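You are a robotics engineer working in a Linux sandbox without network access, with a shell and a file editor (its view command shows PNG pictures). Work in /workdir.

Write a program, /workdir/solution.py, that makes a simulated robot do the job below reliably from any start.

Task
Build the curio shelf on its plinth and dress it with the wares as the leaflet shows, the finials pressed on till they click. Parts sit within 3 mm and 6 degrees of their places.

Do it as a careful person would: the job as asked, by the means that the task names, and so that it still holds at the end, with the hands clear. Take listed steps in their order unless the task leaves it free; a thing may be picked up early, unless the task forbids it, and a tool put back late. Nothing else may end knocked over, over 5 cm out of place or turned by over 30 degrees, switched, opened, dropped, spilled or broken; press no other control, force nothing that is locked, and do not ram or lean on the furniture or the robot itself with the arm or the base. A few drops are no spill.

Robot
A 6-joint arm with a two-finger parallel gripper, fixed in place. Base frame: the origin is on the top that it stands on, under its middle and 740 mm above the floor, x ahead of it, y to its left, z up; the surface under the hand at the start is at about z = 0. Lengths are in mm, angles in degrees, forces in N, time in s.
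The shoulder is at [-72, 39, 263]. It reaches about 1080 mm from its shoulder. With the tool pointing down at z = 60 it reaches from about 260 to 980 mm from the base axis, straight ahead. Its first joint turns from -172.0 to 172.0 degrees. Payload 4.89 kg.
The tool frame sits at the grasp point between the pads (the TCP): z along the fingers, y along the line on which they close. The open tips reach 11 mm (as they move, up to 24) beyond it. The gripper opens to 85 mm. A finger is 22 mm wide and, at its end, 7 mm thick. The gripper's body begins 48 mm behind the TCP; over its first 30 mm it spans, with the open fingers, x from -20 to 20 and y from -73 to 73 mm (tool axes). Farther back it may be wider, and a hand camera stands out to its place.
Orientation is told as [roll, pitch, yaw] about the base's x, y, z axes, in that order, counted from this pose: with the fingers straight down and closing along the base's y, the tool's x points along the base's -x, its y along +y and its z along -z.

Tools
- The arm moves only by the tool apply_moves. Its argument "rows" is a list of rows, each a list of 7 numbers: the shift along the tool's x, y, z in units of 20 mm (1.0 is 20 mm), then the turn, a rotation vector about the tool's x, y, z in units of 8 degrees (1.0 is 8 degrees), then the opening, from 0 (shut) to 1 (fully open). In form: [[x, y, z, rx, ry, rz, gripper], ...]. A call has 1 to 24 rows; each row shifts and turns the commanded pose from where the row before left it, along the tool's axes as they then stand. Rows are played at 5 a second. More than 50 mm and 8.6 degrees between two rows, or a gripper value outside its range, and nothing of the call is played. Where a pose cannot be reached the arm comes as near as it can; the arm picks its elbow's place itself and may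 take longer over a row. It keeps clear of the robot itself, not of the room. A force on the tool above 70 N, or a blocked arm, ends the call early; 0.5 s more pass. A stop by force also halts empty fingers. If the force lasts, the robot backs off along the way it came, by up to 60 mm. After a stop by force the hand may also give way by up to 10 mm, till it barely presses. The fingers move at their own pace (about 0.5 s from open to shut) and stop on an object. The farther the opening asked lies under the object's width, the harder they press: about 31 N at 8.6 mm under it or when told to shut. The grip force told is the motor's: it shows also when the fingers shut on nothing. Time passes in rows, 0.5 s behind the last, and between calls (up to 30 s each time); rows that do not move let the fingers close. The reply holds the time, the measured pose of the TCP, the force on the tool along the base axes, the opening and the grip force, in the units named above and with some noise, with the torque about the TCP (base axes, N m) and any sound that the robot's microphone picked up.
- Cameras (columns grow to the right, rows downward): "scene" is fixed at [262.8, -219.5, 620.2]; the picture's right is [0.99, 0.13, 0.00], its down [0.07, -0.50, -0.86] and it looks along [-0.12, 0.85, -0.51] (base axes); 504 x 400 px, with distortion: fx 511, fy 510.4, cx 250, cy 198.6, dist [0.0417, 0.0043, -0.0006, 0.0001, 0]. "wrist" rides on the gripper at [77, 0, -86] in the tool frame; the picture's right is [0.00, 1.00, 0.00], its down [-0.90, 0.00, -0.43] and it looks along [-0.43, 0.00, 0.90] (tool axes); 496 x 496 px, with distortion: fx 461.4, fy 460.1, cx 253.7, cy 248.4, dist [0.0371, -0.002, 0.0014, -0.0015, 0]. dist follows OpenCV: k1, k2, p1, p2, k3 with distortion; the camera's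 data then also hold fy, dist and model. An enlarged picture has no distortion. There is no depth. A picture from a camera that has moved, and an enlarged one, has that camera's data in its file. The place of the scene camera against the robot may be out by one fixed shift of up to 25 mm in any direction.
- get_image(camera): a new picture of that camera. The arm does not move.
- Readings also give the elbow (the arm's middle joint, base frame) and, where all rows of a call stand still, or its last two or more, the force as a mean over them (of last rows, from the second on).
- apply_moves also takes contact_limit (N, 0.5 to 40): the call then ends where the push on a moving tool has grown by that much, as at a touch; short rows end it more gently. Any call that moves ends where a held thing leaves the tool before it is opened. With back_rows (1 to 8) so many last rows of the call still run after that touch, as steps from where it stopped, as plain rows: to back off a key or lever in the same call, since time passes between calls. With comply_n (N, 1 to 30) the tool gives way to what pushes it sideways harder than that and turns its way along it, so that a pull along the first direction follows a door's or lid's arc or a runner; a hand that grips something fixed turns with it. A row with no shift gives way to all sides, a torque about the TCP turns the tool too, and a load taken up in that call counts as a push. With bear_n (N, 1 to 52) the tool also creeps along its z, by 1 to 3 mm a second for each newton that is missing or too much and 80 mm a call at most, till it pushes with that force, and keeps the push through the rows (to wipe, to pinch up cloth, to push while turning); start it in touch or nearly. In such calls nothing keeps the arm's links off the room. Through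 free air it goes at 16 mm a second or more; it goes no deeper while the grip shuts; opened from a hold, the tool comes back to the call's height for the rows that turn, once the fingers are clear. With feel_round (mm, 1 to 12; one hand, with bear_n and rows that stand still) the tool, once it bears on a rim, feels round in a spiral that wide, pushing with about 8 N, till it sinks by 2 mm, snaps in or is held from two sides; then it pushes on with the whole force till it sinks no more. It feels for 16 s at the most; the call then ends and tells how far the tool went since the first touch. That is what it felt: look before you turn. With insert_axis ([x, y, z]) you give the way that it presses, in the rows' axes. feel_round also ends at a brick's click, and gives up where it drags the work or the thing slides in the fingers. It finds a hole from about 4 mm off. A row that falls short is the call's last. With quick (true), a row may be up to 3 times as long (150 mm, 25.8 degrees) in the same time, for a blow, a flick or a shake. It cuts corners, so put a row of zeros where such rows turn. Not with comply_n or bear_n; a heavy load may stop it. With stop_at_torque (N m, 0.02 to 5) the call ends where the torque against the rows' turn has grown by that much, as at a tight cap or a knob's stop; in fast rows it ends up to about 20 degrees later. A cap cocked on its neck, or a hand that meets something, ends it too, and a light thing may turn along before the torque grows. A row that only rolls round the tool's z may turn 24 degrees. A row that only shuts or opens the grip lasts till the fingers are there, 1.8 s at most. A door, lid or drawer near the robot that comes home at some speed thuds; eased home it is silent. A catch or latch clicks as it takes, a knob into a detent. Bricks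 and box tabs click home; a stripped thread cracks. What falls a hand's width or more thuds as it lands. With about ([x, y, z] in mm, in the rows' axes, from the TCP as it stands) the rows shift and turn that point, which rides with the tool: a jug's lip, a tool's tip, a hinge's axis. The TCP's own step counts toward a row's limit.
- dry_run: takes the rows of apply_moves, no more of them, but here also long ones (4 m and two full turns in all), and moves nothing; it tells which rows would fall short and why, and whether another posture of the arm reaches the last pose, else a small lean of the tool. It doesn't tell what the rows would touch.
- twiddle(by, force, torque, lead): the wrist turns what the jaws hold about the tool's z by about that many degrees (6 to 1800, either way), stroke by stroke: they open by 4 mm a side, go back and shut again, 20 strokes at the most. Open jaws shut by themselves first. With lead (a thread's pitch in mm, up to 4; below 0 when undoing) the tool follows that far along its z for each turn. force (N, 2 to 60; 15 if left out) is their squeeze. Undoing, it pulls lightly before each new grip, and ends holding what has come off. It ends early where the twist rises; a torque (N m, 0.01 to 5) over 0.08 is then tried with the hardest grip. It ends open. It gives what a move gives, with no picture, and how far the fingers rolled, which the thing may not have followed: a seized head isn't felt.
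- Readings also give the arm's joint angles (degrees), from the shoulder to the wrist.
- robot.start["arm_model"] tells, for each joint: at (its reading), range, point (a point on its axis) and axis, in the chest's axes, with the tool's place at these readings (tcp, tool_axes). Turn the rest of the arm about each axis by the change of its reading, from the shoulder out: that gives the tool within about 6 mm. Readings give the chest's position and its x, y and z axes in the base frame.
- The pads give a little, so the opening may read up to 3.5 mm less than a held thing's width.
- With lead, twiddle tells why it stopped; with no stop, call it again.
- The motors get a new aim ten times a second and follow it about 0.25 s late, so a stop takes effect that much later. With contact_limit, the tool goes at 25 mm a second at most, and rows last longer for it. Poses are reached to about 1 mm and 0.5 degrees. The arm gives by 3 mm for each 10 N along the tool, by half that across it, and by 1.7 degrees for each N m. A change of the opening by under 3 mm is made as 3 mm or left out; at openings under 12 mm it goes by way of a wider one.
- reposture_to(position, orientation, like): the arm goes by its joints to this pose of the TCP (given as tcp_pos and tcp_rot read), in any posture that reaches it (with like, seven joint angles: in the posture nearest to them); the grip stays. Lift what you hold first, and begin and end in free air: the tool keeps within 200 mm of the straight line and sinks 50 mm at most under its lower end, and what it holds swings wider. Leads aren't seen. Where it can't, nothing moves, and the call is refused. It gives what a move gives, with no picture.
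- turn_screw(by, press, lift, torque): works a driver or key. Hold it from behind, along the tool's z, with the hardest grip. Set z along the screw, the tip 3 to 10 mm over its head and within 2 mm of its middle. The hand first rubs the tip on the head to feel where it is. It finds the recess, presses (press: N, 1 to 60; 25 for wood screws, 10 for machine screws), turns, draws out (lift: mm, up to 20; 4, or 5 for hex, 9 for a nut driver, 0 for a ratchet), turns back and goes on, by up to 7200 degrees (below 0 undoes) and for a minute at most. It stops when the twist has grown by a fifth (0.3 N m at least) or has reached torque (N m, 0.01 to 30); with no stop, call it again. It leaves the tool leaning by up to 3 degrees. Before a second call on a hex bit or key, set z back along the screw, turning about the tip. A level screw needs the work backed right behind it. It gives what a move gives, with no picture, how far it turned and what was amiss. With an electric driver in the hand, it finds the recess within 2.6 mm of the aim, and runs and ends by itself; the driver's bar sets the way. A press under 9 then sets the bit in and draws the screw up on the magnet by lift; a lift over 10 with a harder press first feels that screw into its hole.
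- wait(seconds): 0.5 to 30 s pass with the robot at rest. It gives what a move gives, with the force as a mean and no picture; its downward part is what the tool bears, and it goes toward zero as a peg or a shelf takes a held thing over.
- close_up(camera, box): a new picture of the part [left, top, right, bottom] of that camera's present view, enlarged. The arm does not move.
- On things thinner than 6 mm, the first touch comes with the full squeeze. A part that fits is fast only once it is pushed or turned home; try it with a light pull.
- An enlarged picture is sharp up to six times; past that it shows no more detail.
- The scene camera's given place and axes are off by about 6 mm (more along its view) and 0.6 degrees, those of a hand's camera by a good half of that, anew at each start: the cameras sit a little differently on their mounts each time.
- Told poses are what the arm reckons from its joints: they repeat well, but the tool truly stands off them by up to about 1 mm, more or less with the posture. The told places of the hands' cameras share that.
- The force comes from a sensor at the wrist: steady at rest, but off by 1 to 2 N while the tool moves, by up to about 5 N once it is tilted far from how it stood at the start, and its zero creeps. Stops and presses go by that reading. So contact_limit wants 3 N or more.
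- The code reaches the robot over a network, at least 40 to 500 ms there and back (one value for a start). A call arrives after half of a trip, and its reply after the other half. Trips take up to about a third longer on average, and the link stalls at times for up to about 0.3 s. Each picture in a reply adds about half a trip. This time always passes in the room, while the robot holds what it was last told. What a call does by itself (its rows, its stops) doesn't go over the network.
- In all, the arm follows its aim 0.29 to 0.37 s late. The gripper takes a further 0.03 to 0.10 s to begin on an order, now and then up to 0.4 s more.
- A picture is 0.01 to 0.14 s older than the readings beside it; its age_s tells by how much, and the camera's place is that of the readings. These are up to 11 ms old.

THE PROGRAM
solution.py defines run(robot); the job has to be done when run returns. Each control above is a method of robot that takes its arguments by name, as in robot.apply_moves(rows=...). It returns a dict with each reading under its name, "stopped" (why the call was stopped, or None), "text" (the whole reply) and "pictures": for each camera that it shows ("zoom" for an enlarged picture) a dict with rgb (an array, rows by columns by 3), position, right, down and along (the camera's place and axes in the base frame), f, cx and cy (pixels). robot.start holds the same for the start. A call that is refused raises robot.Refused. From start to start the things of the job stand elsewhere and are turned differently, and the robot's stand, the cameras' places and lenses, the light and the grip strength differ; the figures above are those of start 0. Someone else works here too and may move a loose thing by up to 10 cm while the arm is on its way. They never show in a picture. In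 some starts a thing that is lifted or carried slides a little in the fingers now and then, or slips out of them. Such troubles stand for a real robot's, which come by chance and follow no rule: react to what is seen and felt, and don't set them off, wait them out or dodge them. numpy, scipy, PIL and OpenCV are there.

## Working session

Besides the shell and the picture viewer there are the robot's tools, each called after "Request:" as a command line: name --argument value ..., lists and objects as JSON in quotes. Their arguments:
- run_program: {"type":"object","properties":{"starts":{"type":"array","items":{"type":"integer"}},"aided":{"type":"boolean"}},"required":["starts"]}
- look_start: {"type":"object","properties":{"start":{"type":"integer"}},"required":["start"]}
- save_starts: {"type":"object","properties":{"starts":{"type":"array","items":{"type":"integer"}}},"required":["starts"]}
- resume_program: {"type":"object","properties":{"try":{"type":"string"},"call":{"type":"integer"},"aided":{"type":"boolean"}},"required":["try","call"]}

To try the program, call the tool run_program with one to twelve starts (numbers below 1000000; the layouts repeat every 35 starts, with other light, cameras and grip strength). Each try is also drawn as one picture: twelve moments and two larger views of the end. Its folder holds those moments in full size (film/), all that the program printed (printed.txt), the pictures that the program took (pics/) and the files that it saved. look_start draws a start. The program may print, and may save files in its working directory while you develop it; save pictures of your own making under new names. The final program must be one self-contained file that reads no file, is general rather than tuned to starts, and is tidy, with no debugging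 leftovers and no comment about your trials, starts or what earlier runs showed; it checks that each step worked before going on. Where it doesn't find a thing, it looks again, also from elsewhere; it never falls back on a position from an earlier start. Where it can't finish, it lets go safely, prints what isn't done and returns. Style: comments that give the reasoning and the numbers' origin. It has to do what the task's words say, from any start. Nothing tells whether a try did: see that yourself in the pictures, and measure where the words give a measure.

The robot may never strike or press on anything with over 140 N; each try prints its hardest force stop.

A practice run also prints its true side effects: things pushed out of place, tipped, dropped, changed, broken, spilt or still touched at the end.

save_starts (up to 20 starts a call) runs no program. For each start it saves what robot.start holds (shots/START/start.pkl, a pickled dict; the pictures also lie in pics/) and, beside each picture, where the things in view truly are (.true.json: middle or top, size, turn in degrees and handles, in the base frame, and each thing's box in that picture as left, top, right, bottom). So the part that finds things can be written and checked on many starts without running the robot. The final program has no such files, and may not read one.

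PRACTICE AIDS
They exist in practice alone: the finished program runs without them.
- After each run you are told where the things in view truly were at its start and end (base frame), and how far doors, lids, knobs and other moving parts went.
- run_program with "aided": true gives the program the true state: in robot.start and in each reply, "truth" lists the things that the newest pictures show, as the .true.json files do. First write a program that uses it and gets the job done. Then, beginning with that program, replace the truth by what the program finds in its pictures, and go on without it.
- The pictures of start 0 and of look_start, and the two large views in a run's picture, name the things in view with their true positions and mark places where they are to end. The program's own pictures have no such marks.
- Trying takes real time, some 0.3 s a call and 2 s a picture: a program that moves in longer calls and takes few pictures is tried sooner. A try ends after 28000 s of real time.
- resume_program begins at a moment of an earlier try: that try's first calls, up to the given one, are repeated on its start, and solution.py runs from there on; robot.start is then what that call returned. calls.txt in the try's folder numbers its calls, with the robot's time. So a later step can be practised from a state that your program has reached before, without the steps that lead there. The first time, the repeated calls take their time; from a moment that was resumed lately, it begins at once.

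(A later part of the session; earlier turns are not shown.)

```bash
cd /workdir/dev; sed -n 400,707p e_job.py; cat wrap.py xdrop.py
```

```text
            self.move(part.pose @ grip.hold, 2, contact_limit=5)
        arm.set_fingers(0)
        dbg(' gap',arm.gap,grip.width,arm.force)
        # The pads give by up to 3.5 mm.
        if not -5 < arm.gap - grip.width < 3:
            arm.set_fingers(grip.gap)
            raise Trouble(f"the fingers didn't close on the {part.name} as they should")
        self.held, self.taken = part, grip
        self.grip = inverse(arm.tool) @ squared(shape, part.pose, arm.tool)
        if part.stand is not None and apart(part.pose, part.stand) < 10:
            part.stand = part.pose
        # Slowly while a tenon or a rim may still catch.
        out, clear = raised(arm.aim, 12), raised(arm.aim, 30)
        self.follow(line(arm.aim, out, 3) + line(out, clear, 9) + [clear])
        self.see_held(arm.look(shape, arm.tool @ self.grip))

    def slide(self, part, tool, by):
        """Draws a flat part over the table with the fingertips: rubber holds wood better than wood does."""
        arm, touch = self.arm, inverse(part.pose) @ tool
        dbg('== slide',part.name,part.pose[:3,3],by,np.degrees(posture(tool)[3:]).round())
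        arm.set_fingers(0)
        self.travel(raised(tool, 30), [tool, shift(*by) @ tool])
        self.confirm(part, GOOD_MERIT)
        tool, height = part.pose @ touch, 3
        if self.move(raised(tool, height), 5, contact_limit=5):
            raise Trouble(f"the fingers met something on their way to the {part.name}")
        rest = arm.force
        for T in [tool] * 5 + line(tool, shift(*by) @ tool, 5):
            push = arm.force - rest
            dbg('  slide',height,(arm.tool-tool)[:3,3],push)
            height += np.clip(0.2 * (push[2] - 7), -2, 1)       # 7 N; the arm gives 0.3 mm for each
            if np.hypot(*push[:2]) > 10 or self.follow([raised(T, height)]):
                break
        part.pose = shift(*(arm.tool - tool)[:2, 3], 0) @ part.pose
        self.move(raised(arm.aim, 30 - height), 5)

    # ---- Placing

    def line_up(self, locate, height):
        """Brings the held part to height mm over the pose that locate(view) gives it.

        Returns the hand's pose that seats it. Part and seat are measured in the same picture,
        so the errors of camera and arm drop out.
        """
        for look in range(4):
            view = self.arm.look()
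            self.see_held(view)
            now = view.tool @ self.grip
            seat = nearest_like(self.held.shape, locate(view), now)
            tool, miss = seat @ inverse(self.grip), difference(raised(seat, height), now)
            dbg(' miss',miss)
            # The hand itself comes to rest up to 0.7 mm off its aim.
            if look and np.hypot(*miss[:2]) < 1 and np.abs(miss[3:]).max() < 0.8:
                break
            if self.room([raised(tool, height)]) < 0:
                raise Trouble(f"the {self.held.name} has slid too far in the fingers")
            self.follow(line(self.arm.aim, raised(tool, height), 6, 3) + [raised(tool, height)])
        return tool

    def feel_down(self, tool, seated):
        """Lowers the hand to pose tool by feel, giving way where a chamfer leads the part aside.

        Returns whether it got to under seated mm from there. Some 5 N on a board's free end would
        tip it up, so the push is kept under 4 N; the arm gives by about 0.3 mm for each newton.
        """
        arm, heights = self.arm, []
        self.follow([arm.aim] * 3)
        rest = arm.force
        while len(heights) < 6 or heights[-6] - heights[-1] > 0.5:
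            push = arm.force - rest
            heights.append(arm.tool[2, 3] - tool[2, 3])
            if push[2]>1 or np.hypot(*push[:2])>.6: dbg('  feel',heights[-1],tool[:3,:3].T@(arm.tool-tool)[:3,3],tool[:3,:3].T@push)
            if heights[-1] < -1 or heights[-1] < seated and push[2] > 2:
                break
            aside = np.clip(0.35 * push[:2], -0.6, 0.6) * (np.hypot(*push[:2]) > 0.5)
            self.follow([shift(*aside, np.clip(0.4 * (push[2] - 3.8), -1.2, 0.5)) @ arm.aim] * 3)
        dbg(' down',heights[-1],difference(tool,arm.tool),arm.force-rest,len(heights))
        return heights[-1] < seated

    def lower(self, locate):
        """Lets the held part down into its seat; where it catches, again a little to one side."""
        part = self.held
        above = entry_depth(part.shape) + 3
        for dx, dy in ((0, 0), (0, 0), (2, 0), (-2, 0), (0, 2), (0, -2)):
            tool = self.line_up(locate, above) @ self.grip @ shift(dx, dy, 0) @ inverse(self.grip)
            self.move(raised(tool, above), 3)
            # A finial's last millimetres need the firm push.
            if self.feel_down(tool, 4 if part.shape is FINIAL else 2):
                return
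            self.move(raised(self.arm.aim, 10), 3)
        raise Trouble(f"the {part.name} doesn't go into its place")

    def press(self, part, offset):
        """Presses a finial onto its pin with one fingertip, and returns whether it clicked.

        It stands outside the uprights, where a push of 8 N tips the boards up. So the hand is
        rolled till the other fingertip hangs 3 mm over the top board's middle, to hold that down.
        A push beside the axis would cant the finial and jam it, and a rolled fingertip bears with
        its inner edge: that edge is put on the axis, or offset mm outside it.
        """
        arm, top = self.arm, carry(part.pose, FINIAL.high * Z)
        outward = heading(self.plinth.pose[:3, 0] * (part.place[0, 3] + 20))
        roll = np.degrees(np.arcsin((FINIAL.high[2] + RECESS_DEPTH - 3) / (FULL_GAP + 7.5)))
        tools = [hand_pose(top, outward - 90 * side) @ turn(X, -side * roll)
                 @ shift(0, side * (offset - FULL_GAP / 2), -finger_reach(FULL_GAP)) for side in (1, -1)]
        arm.set_fingers(FULL_GAP)
        tool = min(tools, key=lambda T: abs(posture(T)[5]) + 10 * (self.room([raised(T, 15)]) < 5))
        self.travel(raised(tool, 25), [tool])
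        self.move(raised(tool, 3), 6, contact_limit=5)
        fingertip, clicks, rest = carry(inverse(tool), top), arm.clicks, arm.force[2]
        # Each step adds some 2.5 N; the click takes about 14 on the finial, and both tips share the push.
        for _ in range(30):
            # The arm gives sideways too: keep over the pin.
            stray = (top - carry(arm.tool, fingertip))[:2]
            self.follow([shift(*0.6 * stray, -1.5) @ arm.aim])
            if arm.clicks > clicks or arm.force[2] - rest > 42:
                break
        dbg(' press',offset,arm.force[2]-rest,arm.clicks-clicks)
        self.follow(line(arm.aim, raised(tool, 3), 1.5) + line(raised(tool, 3), raised(tool, 30), 9))
        return arm.clicks > clicks

    def let_go(self):
        """Opens the fingers and draws them back along their own line."""
        arm, part = self.arm, self.held
        part.pose, self.held = arm.tool @ self.grip, None
        arm.set_fingers(self.taken.gap)
        self.move(drawn_back(arm.aim, part.shape, part.pose), 10)

    def put_home(self, part, goal):
        """Puts the held part in its place on the shelf, and checks that it sits there."""
        arm, shape = self.arm, part.shape
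        hover = raised(goal @ inverse(self.grip), entry_depth(shape) + SAG + 8)
        if shape in BOARDS:
            # A board hides what is under it, so the shelf is measured from beside it.
            self.travel(max((hover @ shift(0, y, 0) for y in (-60, 60)), key=lambda T: self.room([T])))
            view = arm.look()
            self.see_held(view)
            self.see_shelf(view)
            seat = nearest_like(shape, self.seat(part), goal)
            self.move(raised(seat, entry_depth(shape) + SAG + 8) @ inverse(self.grip), 15)
        else:
            self.travel(hover)
        self.lower(lambda view: self.seat(part, view))
        self.let_go()

        view = arm.look()
        seat, spin = self.seat(part, view), 7 if shape is TEAPOT else 2
        found = track(view, shape, seat, lambda slide: on_level(seat, slide, slide, 2 * slide, spin * slide),
                      self.things(part), [seat @ turn(axis, 9) for axis in (X, -X, Y, -Y)])
        part.pose = nearest_like(shape, found.pose, seat)
        dbg(' placed',difference(seat, part.pose),*found[1:])
        if merit(found) < 0.3 or not self.sits_well(part):
            part.lose()
            raise Trouble(f"the {part.name} doesn't seem to sit well")
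        self.finish(part)

    def sits_well(self, part):
        seat = self.seat(part)
        miss = np.abs(difference(seat, nearest_like(part.shape, part.pose, seat)))
        if part.shape in BOARDS + UPRIGHTS:     # slots leave no choice of place, but a tenon may catch
            return np.hypot(*miss[:2]) < 3 and miss[2] < 2 and miss[3:].max() < 1.5
        return np.hypot(*miss[:2]) < 2 and miss[2] < 3 and miss[3:].max() < 3.5

    def finish(self, part):
        """Marks a part that sits in its place as done; a finial only once it has clicked."""
        part.pose = nearest_like(part.shape, part.pose, self.seat(part))
        if part.shape is FINIAL:
            part.pose = self.seat(part)
            if not any(self.press(part, offset) for offset in (0.3, 1.5, -1)):
                raise Trouble(f"the {part.name} didn't click")
        part.done = True

    def put_aside(self, part, goal):
        """Puts the held part down at a pose on the table, or in the rack."""
        arm = self.arm
        self.travel(raised(goal @ inverse(self.grip), 45))
        if goal[2, 3] > 10 and part.shape in UPRIGHTS:
            self.lower(lambda view: goal)
        else:
            with contextlib.suppress(Trouble):      # however it sits, the touch will tell
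                self.see_held(arm.look(part.shape, arm.tool @ self.grip))
            tool = nearest_like(part.shape, goal, arm.aim @ self.grip) @ inverse(self.grip)
            self.follow(line(arm.aim, raised(tool, 6), 4) + line(raised(tool, 6), raised(tool, -2), 1.5),
                        contact_limit=4)
            dbg(' aside',difference(tool,self.arm.tool),self.arm.force)
        self.let_go()
        part.pose = nearest_like(part.shape, goal, part.pose)
        if not self.refit(part, arm.look(part.shape, part.pose)):
            part.lose()

    def put_down(self):
        """Rids the hand of the part that it holds, standing it up if that can be done."""
        part = self.held
        with contextlib.suppress(Trouble):
            self.see_held(self.arm.look())
        axis = tilt_of(part.shape, self.arm.tool @ self.grip)[0]
        for rest in (np.eye(4), resting(part.shape, axis, tilts(part.shape)[0])):
            for goals in self.parking(part, rest):
                move = self.best_move(part, None, goals, 62)
                if move:
                    with contextlib.suppress(Trouble):
                        self.put_aside(part, move[1])
                    if not self.held:
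                        return
                    self.back_off()
        raise Trouble(f"there is no place to put down the {part.name}")

    def back_off(self):
        """Draws the hand out of whatever it was doing: a load straight up, bare fingers along their line."""
        aim = self.arm.aim
        self.move(raised(aim, 20) if self.held else aim @ shift(0, 0, -45), 5, contact_limit=15)

    # ---- The whole

    def bring(self, part, grip, goal, put):
        dbg('==',part.name,put.__name__,part.pose[:3,3],goal[:3,3],np.degrees(posture(part.pose@grip.hold)[3:]).round(),np.degrees(posture(goal@grip.hold)[3:]).round())
        self.take(part, grip)
        put(part, goal)

    def advance(self, part):
        """One try at getting the part into its place, or to where it can be taken better."""
        if self.held:
            self.put_down()
        if part in self.loose():
            self.look_round(part)
        was_lost = part.pose is None
        # The part that is due gets a second search; the others may yet turn up.
        while lost := [p for p in self.parts if p.pose is None and p.searches < 1 + (p is part)]:
            self.find_again(lost[0])
        due = not self.ahead_of(part)
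        if part.pose is None:
            if due:
                raise DeadEnd(f"the {part.name} is not to be seen")
        elif was_lost and due and self.sits_well(part):
            self.finish(part)
        elif step := self.next_step(part):
            step()
        elif due and was_lost:
            raise DeadEnd(f"there is no way to take the {part.name}")
        elif due:
            part.lose()
            raise Trouble(f"the {part.name} needs a closer look")

    def work_on(self, part, finished, attempts):
        """Tries so often at most to get on with the part, till finished() is true."""
        self.tried = []
        for _ in range(attempts):
            if finished():
                return
            dbgsnap(self)
            try:
                self.advance(part)
            except Trouble as trouble:
                dbg('TROUBLE',trouble)
                print(f"Trying again: {trouble}.")
                with contextlib.suppress(Trouble):
                    self.back_off()

    def needs_help(self, part):
        """Whether something has to be done now for a part that is due later."""
        return self.held or (not part.searches if part.pose is None else self.next_step(part))

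    def inspect_shelf(self):
        """Looks into the finished shelf from its front and its back."""
        middle = carry(self.plinth.pose, 110 * Z)
        front = heading(self.plinth.pose[:3, 1]) - heading(middle - WAIST)
        views = [self.arm.look() for yaw in (front, front + 180)
                 if self.face(middle, 400, yaw + np.array([0, 25, -25, 50, -50]), (-35, -20, 0))]
        dbg('inspect',len(views))
        self.check(self.parts, views)

    def build(self):
        # A part that has been upset is due again, so there may be more rounds than parts.
        for _ in range(len(self.parts) + 8):
            part = next((p for p in self.parts if not p.done), None)
            if part is None:
                return
            for later in self.loose():
                self.work_on(later, lambda: later is part or not self.needs_help(later), 5)
            self.work_on(part, lambda: part.done or self.ahead_of(part), ATTEMPTS)
            if not (part.done or self.ahead_of(part)):
                raise DeadEnd(f"the {part.name} couldn't be put in its place")
            if all(p.done for p in self.parts):
                self.inspect_shelf()

    def withdraw(self):
        """Leaves the hand empty and high up."""
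        with contextlib.suppress(Trouble):
            if self.held:
                self.put_down()
        with contextlib.suppress(Trouble):
            if self.held:       # for want of a better place, on whatever is under it
                self.move(raised(self.arm.aim, -self.arm.aim[2, 3]), 5, contact_limit=4)
                self.let_go()
        with contextlib.suppress(Trouble):
            self.travel(hand_pose(self.point(500, 430), self.bearing))


def run(robot):
    job = Job(Arm(robot))
    try:
        job.survey()
        job.build()
    except DeadEnd as reason:
        print(f"Stopping: {reason}.")
    job.withdraw()
    missing = [p.name for p in job.parts if not p.done]
    print(f"Not in place: {', '.join(missing)}." if missing else "The shelf is built and dressed.")


# ---- DEV WRAPPER ----
import pickle, time, traceback
np.set_printoptions(precision=2,suppress=True,linewidth=200)
class Logged:
    def __init__(s,robot): s.robot=robot; s.start=robot.start; s.Refused=robot.Refused; s.log=[('start',{},s.strip(robot.start))]
    @staticmethod
    def strip(r):
        r=dict(r); r['pictures']={k:{a:b for a,b in p.items() if a!='rgb'} for k,p in r.get('pictures',{}).items()}; return r
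    def __getattr__(s,name):
        def call(**kw):
            r=getattr(s.robot,name)(**kw); s.log.append((name,kw,s.strip(r))); return r
        return call
_run=run
def run(robot):
    global LOG
    LOG=Logged(robot); t0=time.time()
    try: _run(LOG)
    except BaseException: print(' | '.join(l.strip() for l in traceback.format_exc().split('\n')[3:] if '~~' not in l and '^^' not in l)[-330:])
    finally:
        dbgsnap(JOB); pickle.dump(SNAPS,open('snaps.pkl','wb'))
        pickle.dump(LOG.log,open('log.pkl','wb')); pickle.dump(FITS,open('fits.pkl','wb')); open('trace.txt','w').write('\n'.join(TRACE))
        print('calls',len(LOG.log),'real %.0f cpu %.0f'%(time.time()-t0,time.process_time()))
TRACE=[]
def dbg(*a):
    TRACE.append('[%d] '%(len(LOG.log)-1)+' '.join('%.2f'%x if isinstance(x,float) else str(x) for x in a))
FITS=[]
def dbgname(shape):
    return next((k for k,v in globals().items() if v is shape),None) or (shape.solids,shape.rims)
def dbgfit(views,shape,start,whiten,others,reach,T):
    if len(views)<3: FITS.append(dict(call=len(LOG.log)-1,calls=[v.call for v in views],shape=dbgname(shape),start=start,whiten=whiten,others=[(dbgname(s),U) for s,U in others],reach=reach,T=T,mount=views[0].optics.mount_error,table=views[0].optics.table))
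_init=View.__init__
def _view_init(s,*a): _init(s,*a); s.call=len(LOG.log)-1
View.__init__=_view_init
def snapshot(job):
    a=job.arm
    return dict(call=len(LOG.log)-1,mount=a.optics.mount_error,table=a.optics.table,aim=a.aim,tool=a.tool,gap=a.gap,opening=a.opening,offset=a.offset,
        parts=[{k:v for k,v in vars(p).items() if k not in('shape','place')} for p in job.parts+[job.plinth,job.rack,job.leaflet]],
        held=job.parts.index(job.held) if job.held else None,grip=job.grip,outline=job.outline,bearing=job.bearing,shaken=job.shaken,
        fixed=[(s.colour,s.solids,T) for s,T in job.fixed],clutter=[(np.packbits(c.away==0),c.high[2]) for c,T in job.clutter])
def restore(job,S):
    a=job.arm; a.optics.mount_error,a.optics.table,a.optics.calibrated=S['mount'],S['table'],True
    a.aim,a.tool,a.gap,a.opening,a.offset=S['aim'],S['tool'],S['gap'],S['opening'],S['offset']
    for p,d in zip(job.parts+[job.plinth,job.rack,job.leaflet],S['parts']): vars(p).update({k:v for k,v in d.items() if k!='place'})
    job.held=None if S['held'] is None else job.parts[S['held']]; job.grip=S['grip']; job.outline=S['outline']; job.bearing=S['bearing']; job.shaken=S.get('shaken',True)
    job.fixed=[(STAND,np.eye(4))]+list(walls(job.outline))
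    job.clutter=[(Clutter(np.unpackbits(b).reshape(520,520)>0,h),np.eye(4)) for b,h in S['clutter']]
SNAPS=[]
def dbgsnap(job): SNAPS.append(snapshot(job))
_jinit=Job.__init__
def _job_init(s,arm):
    global JOB
    arm.robot.start['pictures'].setdefault('scene',dict(position=[0,0,900.],along=[1,0,-1.]))
    _jinit(s,arm); JOB=s
    if RESUME:
        import base64,zlib
        S=pickle.loads(zlib.decompress(base64.b64decode(RESUME))); s.survey=lambda: restore(s,S)
Job.__init__=_job_init
RESUME=None

# ---- practice only: let parts fall on purpose
_follow=Bench.follow; _take=Job.take; DROPPED=set(); P_DROP=0.4
def _t(s,part,grip):
    if not hasattr(s,'rng'): s.rng=np.random.default_rng(int(abs(s.arm.robot.start['tcp_pos'][0]*10))+SEED)
    s.drop=int(s.rng.integers(5,42)) if part.name not in DROPPED and s.rng.random()<P_DROP and ONLY in part.name else None
    _take(s,part,grip)
def _f(s,path,**o):
    if s.held and getattr(s,'drop',None) is not None:
        if s.drop>=len(path): s.drop-=len(path)
        else:
            arm=s.arm; path=path[:s.drop+2]; s.drop=None; DROPPED.add(s.held.name)
            if len(path)>20: arm.play(path[:-10]); path=path[-10:]
            rows=arm.rows(path)
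            for r in rows[-2:]: r[6]=min(1,(arm.gap+10)/85)
            arm.note(arm.robot.apply_moves(rows=rows)); arm.aim=path[-1]; arm.opening=rows[-1][6]*85
            dbg('DROP (test)',s.held.name,(arm.tool@s.grip)[:3,3])
            part,s.held,s.shaken=s.held,None,True; part.pose=arm.tool@s.grip; part.lose()
            raise Trouble('test drop '+part.name)
    return _follow(s,path,**o)
Bench.follow=_f; Job.take=_t
SEED=1; ONLY=""
```

```bash
cd /workdir/dev; rm -rf ../dev_bak_043; mkdir ../dev_bak_043; cp a_shapes.py b_vision.py c_arm.py d_world.py e_job.py wrap.py ../dev_bak_043/; ls /workdir | head -50; cat tr.sh; cat t46.py t48.py t51.py dv.py; cat placed.py ok.py
```

```text
__pycache__
dev
dev_bak_031
dev_bak_039
dev_bak_041
dev_bak_043
dev_old1
pics
runs
shots
solution.py
start0
tab.py
tab2.py
v
#!/bin/bash
# tr.sh run [n]
tail -n ${2:-30} $(ls -d /workdir/runs/$1* | tail -1)/trace.txt | cut -c1-220
from dv import *
# t46.py run:call[:snap] ... : views before the call, with all known things drawn
ims=[]
for a in sys.argv[1:]:
    run,call=a.split(':')[:2]; call=int(call); R=Replay(run); SS=pickle.load(open(R.d+'/snaps.pkl','rb')); S=next((S for S in SS if S['call']>=call),SS[-1]); j=Job(FakeArm()); restore(j,S)
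    c=[i for i,(n,k,r) in enumerate(R.L) if n in('get_image','close_up') and i<=call][-4:]
    ims.append(np.hstack([cv2.resize(overlay(R.view(i),j.things(),1),(450,450)) for i in c]))
cv2.imwrite('../v/a.png',np.vstack(ims))
from dv import *
import re
_d=dbg
if os.environ.get('Q'): dbg=lambda *a:None
# t48.py run:call ... : repeat the far search offline
for a in sys.argv[1:]:
    run,call=a.split(':'); call=int(call); R=Replay(run); SS=pickle.load(open(R.d+'/snaps.pkl','rb'))
    S=[S for S in SS if S['call']<=call][-1]; j=Job(FakeArm()); restore(j,S)
    line=[l for l in open(R.d+'/trace.txt') if l.startswith('[%d] near'%call) or l.startswith('[%d] close'%call)][0]; near='near' in line
    name=line[line.index(' ',line.index(']')+2)+1:line.index('[',3)].strip(); spot=np.array(line[line.index('[',3)+1:line.rindex(']')].split(),float)
    p=[p for p in j.parts if p.name==name][0]; p.pose=None; j.held=None
    V=[R.view(i) for i,(n,k,r) in enumerate(R.L) if n in('get_image','close_up') and i<=call and i>call-20][-4:]
    hints=[raised(T, height) for T in (j.plinth.pose @ p.place, p.stand) for height in (0, 8) if T is not None and np.hypot(*(T[:3, 3] - spot)[:2]) < 60]
    if not near and p.shape.round: hints+=[pose(spot-p.shape.middle)]
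    t=time.time(); F=j.search_anyhow(V,p.shape,spot,170 if near else 20,hints); print(a,name,spot,'%.1fs'%(time.time()-t),*['%s %s %.2f |'%(carry(f.pose,p.shape.middle).round(),f.pose[2,:3].round(1),merit(f)) for f in F[:3]])
from dv import *
# t51.py run:call,call,... : these pictures (the last one at or before each call), with all known things drawn
rows=[]
for a in sys.argv[1:]:
    run,calls=a.split(':'); R=Replay(run); SS=pickle.load(open(R.d+'/snaps.pkl','rb')); ims=[]
    for call in map(int,calls.split(',')):
        c=[i for i,(n,k,r) in enumerate(R.L) if n in('get_image','close_up') and i<=call][-1]; v=R.view(c)
        F=[f for f in R.fits(c) if len(f['views'])==1]
        im=overlay(v,[(F[-1]['shape'],F[-1]['T'])]+F[-1]['others'],1) if F else v.rgb[...,::-1].copy()
        im=cv2.resize(im,(380,380)); cv2.putText(im,str(c),(5,20),0,.6,(0,255,255),2); ims.append(im)
    rows.append(np.hstack(ims))
w=max(r.shape[1] for r in rows); cv2.imwrite('../v/a.png',np.vstack([np.pad(r,((0,0),(0,w-r.shape[1]),(0,0))) for r in rows]))
"""offline helpers"""
import pickle,time,sys,os
HERE=os.path.dirname(os.path.abspath(__file__))
for f in ('a_shapes.py','b_vision.py','c_arm.py','d_world.py','e_job.py'):
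    if os.path.exists(f'{HERE}/{f}'): exec(compile(open(f'{HERE}/{f}').read(),f,'exec'))
from mont import mont
np.set_printoptions(precision=2,suppress=True,linewidth=200)
def told(r): return pose(r['tcp_pos'],Rotation.from_euler('xyz',r['tcp_rot'],degrees=True).as_matrix()@np.diag([-1.,1,-1]))
def oldviews(path,optics):
    return [View(p,r['finger_gap'],optics) for n,p,r,t in pickle.load(open(path,'rb')) if p is not None and n not in('grip','arm')]
def overlay(view,items,k=2,crop=None):
    im=cv2.resize(view.rgb[...,::-1].copy(),None,fx=k,fy=k,interpolation=cv2.INTER_CUBIC)
    allp=[]
    for j,(shape,T) in enumerate(items):
        idx,o=visible_edges(view,shape,T,[it for i,it in enumerate(items) if i!=j])
        if not len(idx): continue
        px=(view.project(carry(T,shape.point[idx]))[0]+.5)*k-.5
        if j==0: allp=px
        for p,oo in zip(px,o): cv2.circle(im,(int(p[0]*8),int(p[1]*8)),8,(0,255,0) if oo else (255,255,0),-1,cv2.LINE_AA,3)
    c,_=cv2.findContours(cv2.resize(view.fingers,None,fx=k,fy=k),0,1); cv2.drawContours(im,c,-1,(255,0,255),1)
    if crop and len(allp):
        m=(allp.min(0)+allp.max(0))/2; h=(allp.max(0)-allp.min(0)).max()/2+crop
        x0,y0=np.maximum(m-h,0).astype(int); im=im[y0:int(m[1]+h),x0:int(m[0]+h)]
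    return im
def load(run):
    """log entries with rgb put back"""
    import glob
    d=glob.glob(f'/workdir/runs/{run}')[-1]; L=pickle.load(open(d+'/log.pkl','rb'))
    fs=sorted(glob.glob(d+'/pics/*.png'),key=lambda f:(int(os.path.basename(f).split('_')[0]),f))
    ps=[p for n,kw,r in L for k,p in sorted(r['pictures'].items())]
    if len(fs)!=len(ps): print('pictures',len(fs),len(ps))
    for f,p in zip(fs,ps): p['rgb']=cv2.imread(f)[...,::-1].copy()
    return L
def views_of(L,optics):
    V={}; gap=85
    for i,(n,kw,r) in enumerate(L):
        gap=r.get('finger_gap',gap)
        if i:
            for p in r['pictures'].values():
                if 'rgb' in p: V[i]=View(p,gap,optics)
    return V
def truths(L):
    tr={}
    for n,kw,r in L:
        for th in r.get('truth') or []: tr[(th['name'],tuple(th['centre']))]=th
    return list(tr.values())
def dbg(*a): print(*['%.2f'%x if isinstance(x,float) else x for x in a])

def dbgfit(*a): pass
def rundir(run):
    import glob
    return glob.glob(f'/workdir/runs/{run}*')[-1]
class Replay:
    def __init__(s,run):
        s.d=rundir(run); s.L=load(os.path.basename(s.d)); s.F=pickle.load(open(s.d+'/fits.pkl','rb')); s.op=Optics(); s.op.calibrated=True; s.V={}
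        s.op.mount_error=s.F[-1]['mount']; s.op.table=s.F[-1]['table']
    def view(s,i):
        if i not in s.V:
            gap=next(r['finger_gap'] for n,kw,r in s.L[i::-1] if 'finger_gap' in r)
            s.V[i]=View(next(iter(s.L[i][2]['pictures'].values())),gap,s.op)
        return s.V[i]
    @staticmethod
    def shape(n): return globals()[n] if isinstance(n,str) else Shape('wood',*n)
    def fits(s,lo,hi=None):
        return [dict(f,name=f['shape'] if isinstance(f['shape'],str) else 'frame',shape=s.shape(f['shape']),others=[(s.shape(n),U) for n,U in f['others']],views=[s.view(i) for i in f['calls']]) for f in s.F if lo<=f['call']<=(hi or lo)]
def draw(view,shape,T,others,k=3,gain=1.0,crop=30):
    im=cv2.resize(view.rgb[...,::-1].copy(),None,fx=k,fy=k,interpolation=cv2.INTER_CUBIC); im=np.clip(im*gain,0,255).astype(np.uint8)
    s=EdgeSearch(view,shape,T,others,1.0)
    if len(s.points):
        ok=((np.abs(s.misses(T))<np.maximum(0.6*s.scale,1.3)[:,None])&(s.strength>0)).any(1); px=(s.pixels+.5)*k-.5
        for p,o in zip(px,ok): cv2.circle(im,(int(p[0]*8),int(p[1]*8)),10,(0,255,0) if o else (255,0,255),-1,cv2.LINE_AA,3)
        m=(px.min(0)+px.max(0))/2; h=(px.max(0)-px.min(0)).max()/2+crop*k
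        x0,y0=np.maximum(m-h,0).astype(int); im=im[y0:int(m[1]+h),x0:int(m[0]+h)]
    return im

_w=open(HERE+'/wrap.py').read(); exec(_w[_w.index('def restore'):_w.index('SNAPS=[]')])
def dbgsnap(job): pass
class FakeArm:
    def __init__(s): s.robot=s; s.start={'pictures':{'scene':dict(position=[0,0,900.],along=[1,0,-1.])}}; s.optics=Optics()
    def reaches(s,poses): return True
def job_at(run,i=-1):
    S=pickle.load(open(rundir(run)+'/snaps.pkl','rb'))[i]; j=Job(FakeArm()); restore(j,S); return j
import glob,re,sys,numpy as np,collections
D=collections.defaultdict(list)
for d in [d for a in sys.argv[1:] for d in glob.glob(f'/workdir/runs/{a}*')]:
    name=None
    for l in open(d+'/trace.txt'):
        if '==' in l: name=l.split('== ')[1].split(' put')[0].split()[-1]
        if ' placed' in l: D[name].append(np.array(l[l.index('[',3)+1:l.rindex(']')].split(),float))
np.set_printoptions(precision=1,suppress=True)
for k,v in D.items():
    v=np.array(v); m=np.column_stack([np.hypot(v[:,0],v[:,1]),v[:,2],np.abs(v[:,3]),np.abs(v[:,4]),np.abs(v[:,5])])
    print(k,len(v),'median',np.median(m,0),'p95',np.percentile(m,95,axis=0),'max',m.max(0),'minz %.1f'%m[:,1].min())
"""ok.py RUNPREFIX : final errors from the truth in the log"""
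import pickle,glob,sys,numpy as np
PL={'medium upright':[(-120,52),(0,52)],'tallest upright':[(120,77)],'short upright':[(24,112),(52,162)],'tall upright':[(-92,137)],'long shelf board':[(-48,87)],'short shelf board':[(73,137)],'top shelf board':[(-20,191)],'show cup':[(-60,33.5),(-44,103.5),(88,153.5)],'bud vase':[(62,59.5)],'show teapot':[(-27,214)],'show teapot lid':[(-20,243.5)],'brass finial':[(-110,203.5),(70,203.5)]}
for d in sorted(glob.glob(f'/workdir/runs/{sys.argv[1]}*')):
    L=pickle.load(open(d+'/log.pkl','rb')); T=[(i,t) for i,(n,k,r) in enumerate(L) for t in r.get('truth') or []]
    if not T: continue
    P=[t for i,t in T if t['name']=='shelf plinth'][-1]; a=np.radians(P['turn'] if 'turn' in P else P['yaw']); ex=np.array([np.cos(a),np.sin(a)]); out=[]
    for name,pl in PL.items():
        for x,z in pl:
            c=[(i,np.array(t['centre'],float)) for i,t in T if t['name']==name]
            e=[(i,np.array([(p[:2]-P['centre'][:2])@ex-x,(p[:2]-P['centre'][:2])@(-ex[1],ex[0]),p[2]-z])) for i,p in c]
            e=[v for i,v in e if np.abs(v).max()<12]
            out.append('%s:%s'%(name.split()[-1][:3] if 'show' in name or 'b' in name[:1] else name[:5],'%.1f/%.1f'%(np.hypot(*e[-1][:2]),e[-1][2]) if e else 'NONE'))
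    print(d[-11:],' '.join(out))
```

```bash
cd /workdir/dev; export OMP_NUM_THREADS=1; python3 placed.py 03 04; grep -h -A14 "== lid put_home" ../runs/041*/trace.txt | grep -E "placed" ; grep -h -A40 "== lid put_home" ../runs/04[13]*/trace.txt | grep -E "placed|down|TROUBLE" | cut -c1-150; python3 t51.py 043_start21:880,890,905
```

```text
14.] 4 median [0.3 0.2 0.1 0.1 0.5] p95 [0.9 0.7 0.2 0.3 7.4] max [1.  0.8 0.2 0.4 8.6] minz -0.2
11.] 7 median [ 0.8 -0.3  0.   0.1  0. ] p95 [1.1 0.1 0.1 0.3 0.4] max [1.1 0.2 0.1 0.3 0.5] minz -0.5
10.] 7 median [ 0.8 -0.3  0.1  0.1  0.1] p95 [1.1 0.6 0.2 0.3 0.3] max [1.1 0.6 0.3 0.3 0.4] minz -0.8
-8.] 5 median [0.5 0.4 0.1 0.  0. ] p95 [0.5 0.5 0.2 0.1 0. ] max [0.5 0.5 0.3 0.1 0. ] minz 0.1
-10.] 7 median [0.6 0.1 0.1 0.1 0. ] p95 [1.1 0.3 0.2 0.3 0.1] max [1.2 0.3 0.2 0.3 0.1] minz -0.4
12.] 9 median [ 0.4 -0.1  0.1  0.1  0.1] p95 [0.8 0.7 0.1 0.4 0.4] max [0.9 0.7 0.1 0.5 0.4] minz -0.4
13.] 7 median [ 0.4 -0.2  0.1  0.3  0.1] p95 [0.6 0.9 0.2 0.6 0.3] max [0.6 1.1 0.2 0.6 0.3] minz -0.3
-148.] 1 median [1.  0.1 0.2 0.1 0. ] p95 [1.  0.1 0.2 0.1 0. ] max [1.  0.1 0.2 0.1 0. ] minz 0.1
upright 122 median [ 0.5 -0.3  0.1  0.1  0.1] p95 [1.1 0.1 0.2 0.4 0.5] max [1.4 0.3 0.3 0.5 0.8] minz -0.7
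cup 52 median [0.6 0.3 0.1 0.1 0. ] p95 [1.2 0.7 0.3 0.3 0. ] max [2.  0.8 0.3 0.7 0. ] minz -0.4
vase 21 median [0.7 0.3 0.1 0.1 0. ] p95 [1.4 0.5 0.2 0.2 0. ] max [2.3 0.7 0.3 0.2 0. ] minz -0.1
board 54 median [0.4 0.1 0.1 0.1 0.1] p95 [1.  0.7 0.3 0.5 0.5] max [13.8  3.1  0.6  4.   0.6] minz -0.5
finial 41 median [0.4 0.1 0.  0.1 0. ] p95 [1.5 0.3 0.1 0.2 0. ] max [1.5 0.5 0.1 0.3 0. ] minz -0.1
teapot 15 median [0.4 0.3 0.  0.2 0.2] p95 [0.8 0.6 0.1 0.4 0.3] max [0.9 0.8 0.2 0.4 0.3] minz 0.1
lid 15 median [0.5 0.2 0.1 0.1 0. ] p95 [2.  0.7 0.3 1.7 0. ] max [2.5 1.6 0.6 5.2 0. ] minz -0.0
-91.] 1 median [ 0.5 -0.3  0.   0.1  0.3] p95 [ 0.5 -0.3  0.   0.1  0.3] max [ 0.5 -0.3  0.   0.1  0.3] minz -0.3
-83.] 3 median [ 0.1 -0.2  0.   0.1  0.2] p95 [ 0.1 -0.1  0.1  0.1  0.3] max [ 0.1 -0.1  0.1  0.1  0.3] minz -0.4
-70.] 2 median [ 0.9 -0.3  0.   0.1  0.1] p95 [ 1.4 -0.2  0.   0.1  0.1] max [ 1.5 -0.2  0.1  0.1  0.1] minz -0.3
70.] 3 median [0.5 0.2 0.3 0.  0. ] p95 [0.8 0.3 0.5 0.1 0. ] max [0.8 0.3 0.5 0.1 0. ] minz 0.2
-56.] 2 median [0.4 0.3 0.  0.1 0. ] p95 [0.4 0.4 0.  0.1 0. ] max [0.5 0.4 0.  0.1 0. ] minz 0.2
-89.] 2 median [0.4 0.3 0.1 0.1 0.3] p95 [0.4 0.3 0.1 0.1 0.4] max [0.5 0.3 0.1 0.1 0.4] minz 0.2
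86.] 5 median [ 0.5 -0.2  0.1  0.1  0.1] p95 [0.7 0.  0.4 0.1 0.2] max [0.7 0.1 0.4 0.1 0.2] minz -0.7
9.] 10 median [0.5 0.  0.  0.1 0. ] p95 [1.4 0.2 0.1 0.2 0.2] max [1.4 0.3 0.1 0.3 0.2] minz -0.4
7.] 20 median [0.6 0.  0.1 0.1 0.1] p95 [1.2 1.  0.1 0.4 0.5] max [1.6 1.1 0.1 0.5 0.8] minz -0.5
6.] 19 median [ 0.7 -0.   0.1  0.1  0.1] p95 [1.1 0.3 0.2 0.3 0.3] max [1.2 0.5 0.2 0.3 0.7] minz -0.5
8.] 16 median [ 0.4 -0.1  0.1  0.2  0.1] p95 [0.6 0.4 0.1 0.4 0.3] max [0.7 0.7 0.1 0.5 0.3] minz -0.8
-152.] 2 median [0.6 0.7 0.1 0.1 0. ] p95 [0.6 0.8 0.2 0.2 0. ] max [0.7 0.8 0.2 0.2 0. ] minz 0.5
26.] 1 median [0.5 0.2 0.  0.1 0. ] p95 [0.5 0.2 0.  0.1 0. ] max [0.5 0.2 0.  0.1 0. ] minz 0.2
5.] 6 median [0.4 0.  0.1 0.  0. ] p95 [1.  0.4 0.1 0.2 0.1] max [1.1 0.5 0.1 0.2 0.1] minz -0.5
-12.] 1 median [0.3 0.4 0.3 0.3 0.4] p95 [0.3 0.4 0.3 0.3 0.4] max [0.3 0.4 0.3 0.3 0.4] minz 0.4
-65.] 1 median [ 0.3 -0.2  0.   0.2  0.1] p95 [ 0.3 -0.2  0.   0.2  0.1] max [ 0.3 -0.2  0.   0.2  0.1] minz -0.2
-53.] 1 median [ 0.2 -0.2  0.1  0.1  0. ] p95 [ 0.2 -0.2  0.1  0.1  0. ] max [ 0.2 -0.2  0.1  0.1  0. ] minz -0.2
-44.] 1 median [ 1.3 -0.3  0.   0.   0. ] p95 [ 1.3 -0.3  0.   0.   0. ] max [ 1.3 -0.3  0.   0.   0. ] minz -0.3
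-39.] 1 median [1.1 0.2 0.1 0.  0. ] p95 [1.1 0.2 0.1 0.  0. ] max [1.1 0.2 0.1 0.  0. ] minz 0.2
-28.] 1 median [0.8 0.3 0.2 0.  0. ] p95 [0.8 0.3 0.2 0.  0. ] max [0.8 0.3 0.2 0.  0. ] minz 0.3
-57.] 2 median [1.4 1.4 1.3 0.4 0. ] p95 [2.  2.9 2.3 0.6 0.1] max [2.  3.1 2.4 0.7 0.1] minz -0.3
-62.] 1 median [0.5 0.2 0.1 0.2 0. ] p95 [0.5 0.2 0.1 0.2 0. ] max [0.5 0.2 0.1 0.2 0. ] minz 0.2
103.] 1 median [0.3 0.4 0.1 0.  0. ] p95 [0.3 0.4 0.1 0.  0. ] max [0.3 0.4 0.1 0.  0. ] minz 0.4
-51.] 1 median [ 0.2 -0.4  0.   0.1  0.2] p95 [ 0.2 -0.4  0.   0.1  0.2] max [ 0.2 -0.4  0.   0.1  0.2] minz -0.4
-47.] 1 median [ 0.2 -0.5  0.2  0.1  0.1] p95 [ 0.2 -0.5  0.2  0.1  0.1] max [ 0.2 -0.5  0.2  0.1  0.1] minz -0.5
-49.] 2 median [ 0.4 -0.1  0.1  0.2  0.1] p95 [0.4 0.  0.2 0.2 0.3] max [0.5 0.  0.2 0.2 0.3] minz -0.2
134.] 1 median [0.  0.7 0.1 0.2 0. ] p95 [0.  0.7 0.1 0.2 0. ] max [0.  0.7 0.1 0.2 0. ] minz 0.7
-55.] 1 median [0.3 0.1 0.1 0.4 0.2] p95 [0.3 0.1 0.1 0.4 0.2] max [0.3 0.1 0.1 0.4 0.2] minz 0.1
-64.] 2 median [ 0.3 -0.   0.1  0.1  0.1] p95 [0.4 0.  0.1 0.2 0.1] max [0.4 0.  0.1 0.2 0.1] minz -0.1
-48.] 3 median [0.5 0.1 0.  0.1 0. ] p95 [0.9 0.2 0.  0.2 0. ] max [0.9 0.2 0.  0.2 0. ] minz 0.1
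125.] 1 median [0.8 0.2 0.1 0.3 0.6] p95 [0.8 0.2 0.1 0.3 0.6] max [0.8 0.2 0.1 0.3 0.6] minz 0.2
17.] 3 median [ 0.1 -0.1  0.   0.   0.1] p95 [ 0.3 -0.1  0.1  0.1  0.7] max [ 0.4 -0.1  0.1  0.1  0.7] minz -0.2
-5.] 3 median [0.6 0.2 0.1 0.1 0. ] p95 [0.8 0.3 0.1 0.3 0. ] max [0.8 0.3 0.1 0.3 0. ] minz -0.3
-167.] 2 median [ 0.5 -0.1  0.1  0.1  0.1] p95 [ 0.5 -0.1  0.2  0.1  0.2] max [ 0.6 -0.1  0.2  0.1  0.2] minz -0.1
16.] 7 median [ 0.4 -0.1  0.1  0.1  0. ] p95 [1.4 0.  0.2 0.2 0.3] max [1.8 0.  0.2 0.2 0.4] minz -0.3
-145.] 1 median [0.8 0.3 0.1 0.  0. ] p95 [0.8 0.3 0.1 0.  0. ] max [0.8 0.3 0.1 0.  0. ] minz 0.3
-7.] 1 median [1.  0.2 0.1 0.2 0. ] p95 [1.  0.2 0.1 0.2 0. ] max [1.  0.2 0.1 0.2 0. ] minz 0.2
21.] 1 median [ 0.2 -0.1  0.   0.1  0. ] p95 [ 0.2 -0.1  0.   0.1  0. ] max [ 0.2 -0.1  0.   0.1  0. ] minz -0.1
15.] 3 median [ 0.5 -0.8  0.1  0.1  0.1] p95 [ 1.  -0.6  0.1  0.1  0.4] max [ 1.1 -0.5  0.1  0.1  0.4] minz -0.9
-1.] 1 median [0.5 0.1 0.1 0.1 0. ] p95 [0.5 0.1 0.1 0.1 0. ] max [0.5 0.1 0.1 0.1 0. ] minz 0.1
-142.] 1 median [0.4 0.3 0.2 0.  0. ] p95 [0.4 0.3 0.2 0.  0. ] max [0.4 0.3 0.2 0.  0. ] minz 0.3
22.] 1 median [0.4 0.3 0.1 0.1 0. ] p95 [0.4 0.3 0.1 0.1 0. ] max [0.4 0.3 0.1 0.1 0. ] minz 0.3
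20.] 1 median [ 0.6 -0.2  0.   0.1  0.1] p95 [ 0.6 -0.2  0.   0.1  0.1] max [ 0.6 -0.2  0.   0.1  0.1] minz -0.2
-2.] 1 median [0.1 0.6 0.1 0.1 0. ] p95 [0.1 0.6 0.1 0.1 0. ] max [0.1 0.6 0.1 0.1 0. ] minz 0.6
-153.] 3 median [ 1.  -0.1  0.1  0.1  0. ] p95 [1.3 0.  0.2 0.2 0. ] max [1.3 0.  0.2 0.2 0. ] minz -0.1
-85.] 4 median [ 0.3 -0.2  0.   0.1  0.2] p95 [ 0.7 -0.   0.1  0.2  0.4] max [ 0.7 -0.   0.1  0.3  0.5] minz -0.4
84.] 2 median [ 0.2 -0.2  0.2  0.   0.3] p95 [ 0.2 -0.1  0.2  0.   0.4] max [ 0.2 -0.1  0.2  0.1  0.4] minz -0.3
77.] 3 median [ 0.2 -0.3  0.2  0.2  0.1] p95 [ 0.4 -0.2  0.2  0.3  0.2] max [ 0.4 -0.2  0.2  0.3  0.2] minz -0.3
58.] 1 median [0.6 0.3 0.2 0.  0. ] p95 [0.6 0.3 0.2 0.  0. ] max [0.6 0.3 0.2 0.  0. ] minz 0.3
89.] 1 median [0.2 0.1 0.  0.2 0.2] p95 [0.2 0.1 0.  0.2 0.2] max [0.2 0.1 0.  0.2 0.2] minz 0.1
-87.] 1 median [ 0.5 -0.3  0.1  0.1  0.2] p95 [ 0.5 -0.3  0.1  0.1  0.2] max [ 0.5 -0.3  0.1  0.1  0.2] minz -0.3
-72.] 2 median [ 0.9 -0.1  0.2  0.4  0.1] p95 [0.9 0.1 0.3 0.6 0.1] max [0.9 0.1 0.3 0.6 0.1] minz -0.2
81.] 2 median [0.7 0.  0.1 0.1 0.2] p95 [0.8 0.3 0.2 0.2 0.3] max [0.8 0.3 0.2 0.2 0.3] minz -0.3
79.] 2 median [ 0.6 -0.2  0.1  0.1  0.1] p95 [ 0.7 -0.2  0.1  0.2  0.2] max [ 0.7 -0.2  0.1  0.2  0.2] minz -0.2
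-100.] 1 median [ 1.1 -0.1  0.1  0.   0. ] p95 [ 1.1 -0.1  0.1  0.   0. ] max [ 1.1 -0.1  0.1  0.   0. ] minz -0.1
-74.] 1 median [ 0.3 -0.3  0.1  0.1  0. ] p95 [ 0.3 -0.3  0.1  0.1  0. ] max [ 0.3 -0.3  0.1  0.1  0. ] minz -0.3
110.] 1 median [1.1 0.9 0.  0.2 0.1] p95 [1.1 0.9 0.  0.2 0.1] max [1.1 0.9 0.  0.2 0.1] minz 0.9
-66.] 1 median [ 0.3 -0.9  0.1  0.1  0.1] p95 [ 0.3 -0.9  0.1  0.1  0.1] max [ 0.3 -0.9  0.1  0.1  0.1] minz -0.9
-50.] 1 median [0.2 0.5 0.1 0.2 0. ] p95 [0.2 0.5 0.1 0.2 0. ] max [0.2 0.5 0.1 0.2 0. ] minz 0.5
-76.] 1 median [ 0.7 -0.2  0.   0.1  0.3] p95 [ 0.7 -0.2  0.   0.1  0.3] max [ 0.7 -0.2  0.   0.1  0.3] minz -0.2
67.] 2 median [0.8 0.1 0.1 0.1 0.1] p95 [0.9 0.2 0.1 0.2 0.1] max [0.9 0.2 0.1 0.2 0.1] minz -0.1
88.] 2 median [ 0.2 -0.6  0.1  0.2  0.2] p95 [ 0.3 -0.4  0.1  0.2  0.2] max [ 0.3 -0.4  0.1  0.2  0.2] minz -0.8
52.] 1 median [ 0.8 -0.1  0.3  0.1  0. ] p95 [ 0.8 -0.1  0.3  0.1  0. ] max [ 0.8 -0.1  0.3  0.1  0. ] minz -0.1
-77.] 2 median [ 0.6 -0.   0.2  0.2  0.2] p95 [0.9 0.3 0.2 0.2 0.4] max [0.9 0.3 0.2 0.2 0.5] minz -0.4
-107.] 1 median [ 0.7 -0.5  0.1  0.3  0.1] p95 [ 0.7 -0.5  0.1  0.3  0.1] max [ 0.7 -0.5  0.1  0.3  0.1] minz -0.5
69.] 1 median [0.4 0.1 0.1 0.1 0.6] p95 [0.4 0.1 0.1 0.1 0.6] max [0.4 0.1 0.1 0.1 0.6] minz 0.1
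53.] 1 median [1.1 0.6 0.1 0.2 0. ] p95 [1.1 0.6 0.1 0.2 0. ] max [1.1 0.6 0.1 0.2 0. ] minz 0.6
82.] 1 median [ 0.5 -0.4  0.1  0.2  0.2] p95 [ 0.5 -0.4  0.1  0.2  0.2] max [ 0.5 -0.4  0.1  0.2  0.2] minz -0.4
85.] 1 median [1.  0.8 0.  0.1 0. ] p95 [1.  0.8 0.  0.1 0. ] max [1.  0.8 0.  0.1 0. ] minz 0.8
75.] 1 median [0.3 0.1 0.4 0.1 0.3] p95 [0.3 0.1 0.4 0.1 0.3] max [0.3 0.1 0.4 0.1 0.3] minz 0.1
-58.] 1 median [ 0.8 -0.2  0.   0.2  0. ] p95 [ 0.8 -0.2  0.   0.2  0. ] max [ 0.8 -0.2  0.   0.2  0. ] minz -0.2
-69.] 1 median [1.4 0.4 0.1 0.3 0. ] p95 [1.4 0.4 0.1 0.3 0. ] max [1.4 0.4 0.1 0.3 0. ] minz 0.4
101.] 1 median [0.5 0.2 0.1 0.2 0.3] p95 [0.5 0.2 0.1 0.2 0.3] max [0.5 0.2 0.1 0.2 0.3] minz 0.2
-75.] 3 median [ 0.8 -0.3  0.1  0.2  0.1] p95 [3.1 0.1 0.1 0.5 0.2] max [3.4 0.2 0.1 0.5 0.3] minz -0.4
72.] 1 median [1.6 0.3 0.2 0.2 0. ] p95 [1.6 0.3 0.2 0.2 0. ] max [1.6 0.3 0.2 0.2 0. ] minz 0.3
-80.] 1 median [ 0.2 -0.2  0.   0.1  0.1] p95 [ 0.2 -0.2  0.   0.1  0.1] max [ 0.2 -0.2  0.   0.1  0.1] minz -0.2
107.] 1 median [1.  0.6 0.1 0.2 0. ] p95 [1.  0.6 0.1 0.2 0. ] max [1.  0.6 0.1 0.2 0. ] minz 0.6
-86.] 1 median [ 1.1 -0.1  0.2  0.   0.1] p95 [ 1.1 -0.1  0.2  0.   0.1] max [ 1.1 -0.1  0.2  0.   0.1] minz -0.1
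-90.] 1 median [0.9 0.  0.  0.  0. ] p95 [0.9 0.  0.  0.  0. ] max [0.9 0.  0.  0.  0. ] minz 0.0
95.] 1 median [0.2 0.6 0.1 0.  1.3] p95 [0.2 0.6 0.1 0.  1.3] max [0.2 0.6 0.1 0.  1.3] minz 0.6
-4.] 1 median [0.6 0.2 0.  0.  0. ] p95 [0.6 0.2 0.  0.  0. ] max [0.6 0.2 0.  0.  0. ] minz 0.2
-9.] 3 median [0.6 0.2 0.1 0.1 0. ] p95 [0.7 0.3 0.2 0.1 0.2] max [0.7 0.3 0.2 0.1 0.2] minz -0.5
-14.] 4 median [0.3 0.  0.1 0.1 0. ] p95 [0.4 0.1 0.1 0.4 0.2] max [0.4 0.1 0.1 0.4 0.2] minz -0.2
-11.] 3 median [ 0.3 -0.2  0.1  0.2  0. ] p95 [ 0.3 -0.2  0.1  0.3  0.5] max [ 0.3 -0.2  0.1  0.3  0.6] minz -0.3
148.] 1 median [0.9 0.7 0.2 0.1 0. ] p95 [0.9 0.7 0.2 0.1 0. ] max [0.9 0.7 0.2 0.1 0. ] minz 0.7
-147.] 1 median [ 0.8 -0.   0.1  0.1  0. ] p95 [ 0.8 -0.   0.1  0.1  0. ] max [ 0.8 -0.   0.1  0.1  0. ] minz -0.0
[871]  down 1.26 [ 0.06 -0.39 -1.26 -0.04  0.06 -0.12] [-0.06  0.13  2.23] 10
[874]  placed [ 1.38 -0.31  0.16  0.11  0.03  0.  ] 0.77 1.0 133.47
[774]  down -0.95 [-2.02 -0.83  0.96  0.08  0.05  0.07] [-0.14 -0.22  2.15] 12
[777]  placed [ 1.63 -0.58  0.18  0.06  0.11  0.  ] 0.76 1.0 133.44
[893]  down -0.60 [-0.13  0.5   0.6  -0.12 -0.07  0.09] [0.03 0.05 2.92] 12
[896]  placed [ 0.57  0.46  0.04 -0.06  0.   -0.  ] 0.75 1.0 134.68
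[758]  down -0.09 [-0.27 -0.17  0.22 -0.19 -0.19 -0.02] [ 0.04 -0.22  3.27] 12
[761]  placed [ 0.22  0.24  0.12 -0.02  0.1   0.  ] 0.88 1.0 114.65
[744]  down -1.41 [-0.47  0.47  1.4   0.07 -0.25  0.08] [0.03 0.27 0.04] 12
[747]  placed [ 0.42  0.28  0.15 -0.05 -0.05  0.  ] 0.89 1.0 134.06
[762]  down -0.31 [ 0.04  0.08  0.31 -0.09  0.04 -0.06] [-0.46  0.06  2.78] 12
[765]  placed [-0.18 -0.35  0.3  -0.09  0.15  0.  ] 0.91 1.0 133.62
[745]  down -0.22 [ 0.63 -0.04  0.21  0.48 -0.04  0.12] [-0.71  0.15  2.58] 12
[748]  placed [ 0.21  0.3   0.07  0.04  0.04 -0.  ] 0.78 1.0 132.78
[753]  down -1.01 [0.77 0.91 1.01 0.08 0.17 0.01] [ 0.55 -0.16 -0.07] 12
[756]  placed [-0.32  0.34 -0.04 -0.02  0.09  0.  ] 0.76 1.0 133.49
[847] TROUBLE test drop lid
[902]  down -0.49 [-0.69  1.55  0.65  0.06 -0.07 -0.  ] [0.33 0.15 2.31] 12
[905]  placed [ 2.47 -0.58  1.58 -0.59 -5.2   0.  ] 0.72 1.0 130.79
[905] TROUBLE the lid doesn't seem to sit well
[950] TROUBLE the fingers didn't close on the lid as they should
[959] TROUBLE the fingers didn't close on the lid as they should
[968] TROUBLE the fingers didn't close on the lid as they should
[996]  down 6.13 [ 0.97 -0.28 -5.48  0.19  0.07  0.05] [0.12 0.19 4.11] 11
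[1014]  down 3.88 [ 0.99  0.87 -4.01  0.09  0.09  0.05] [-0.36  0.32  3.42] 12
```

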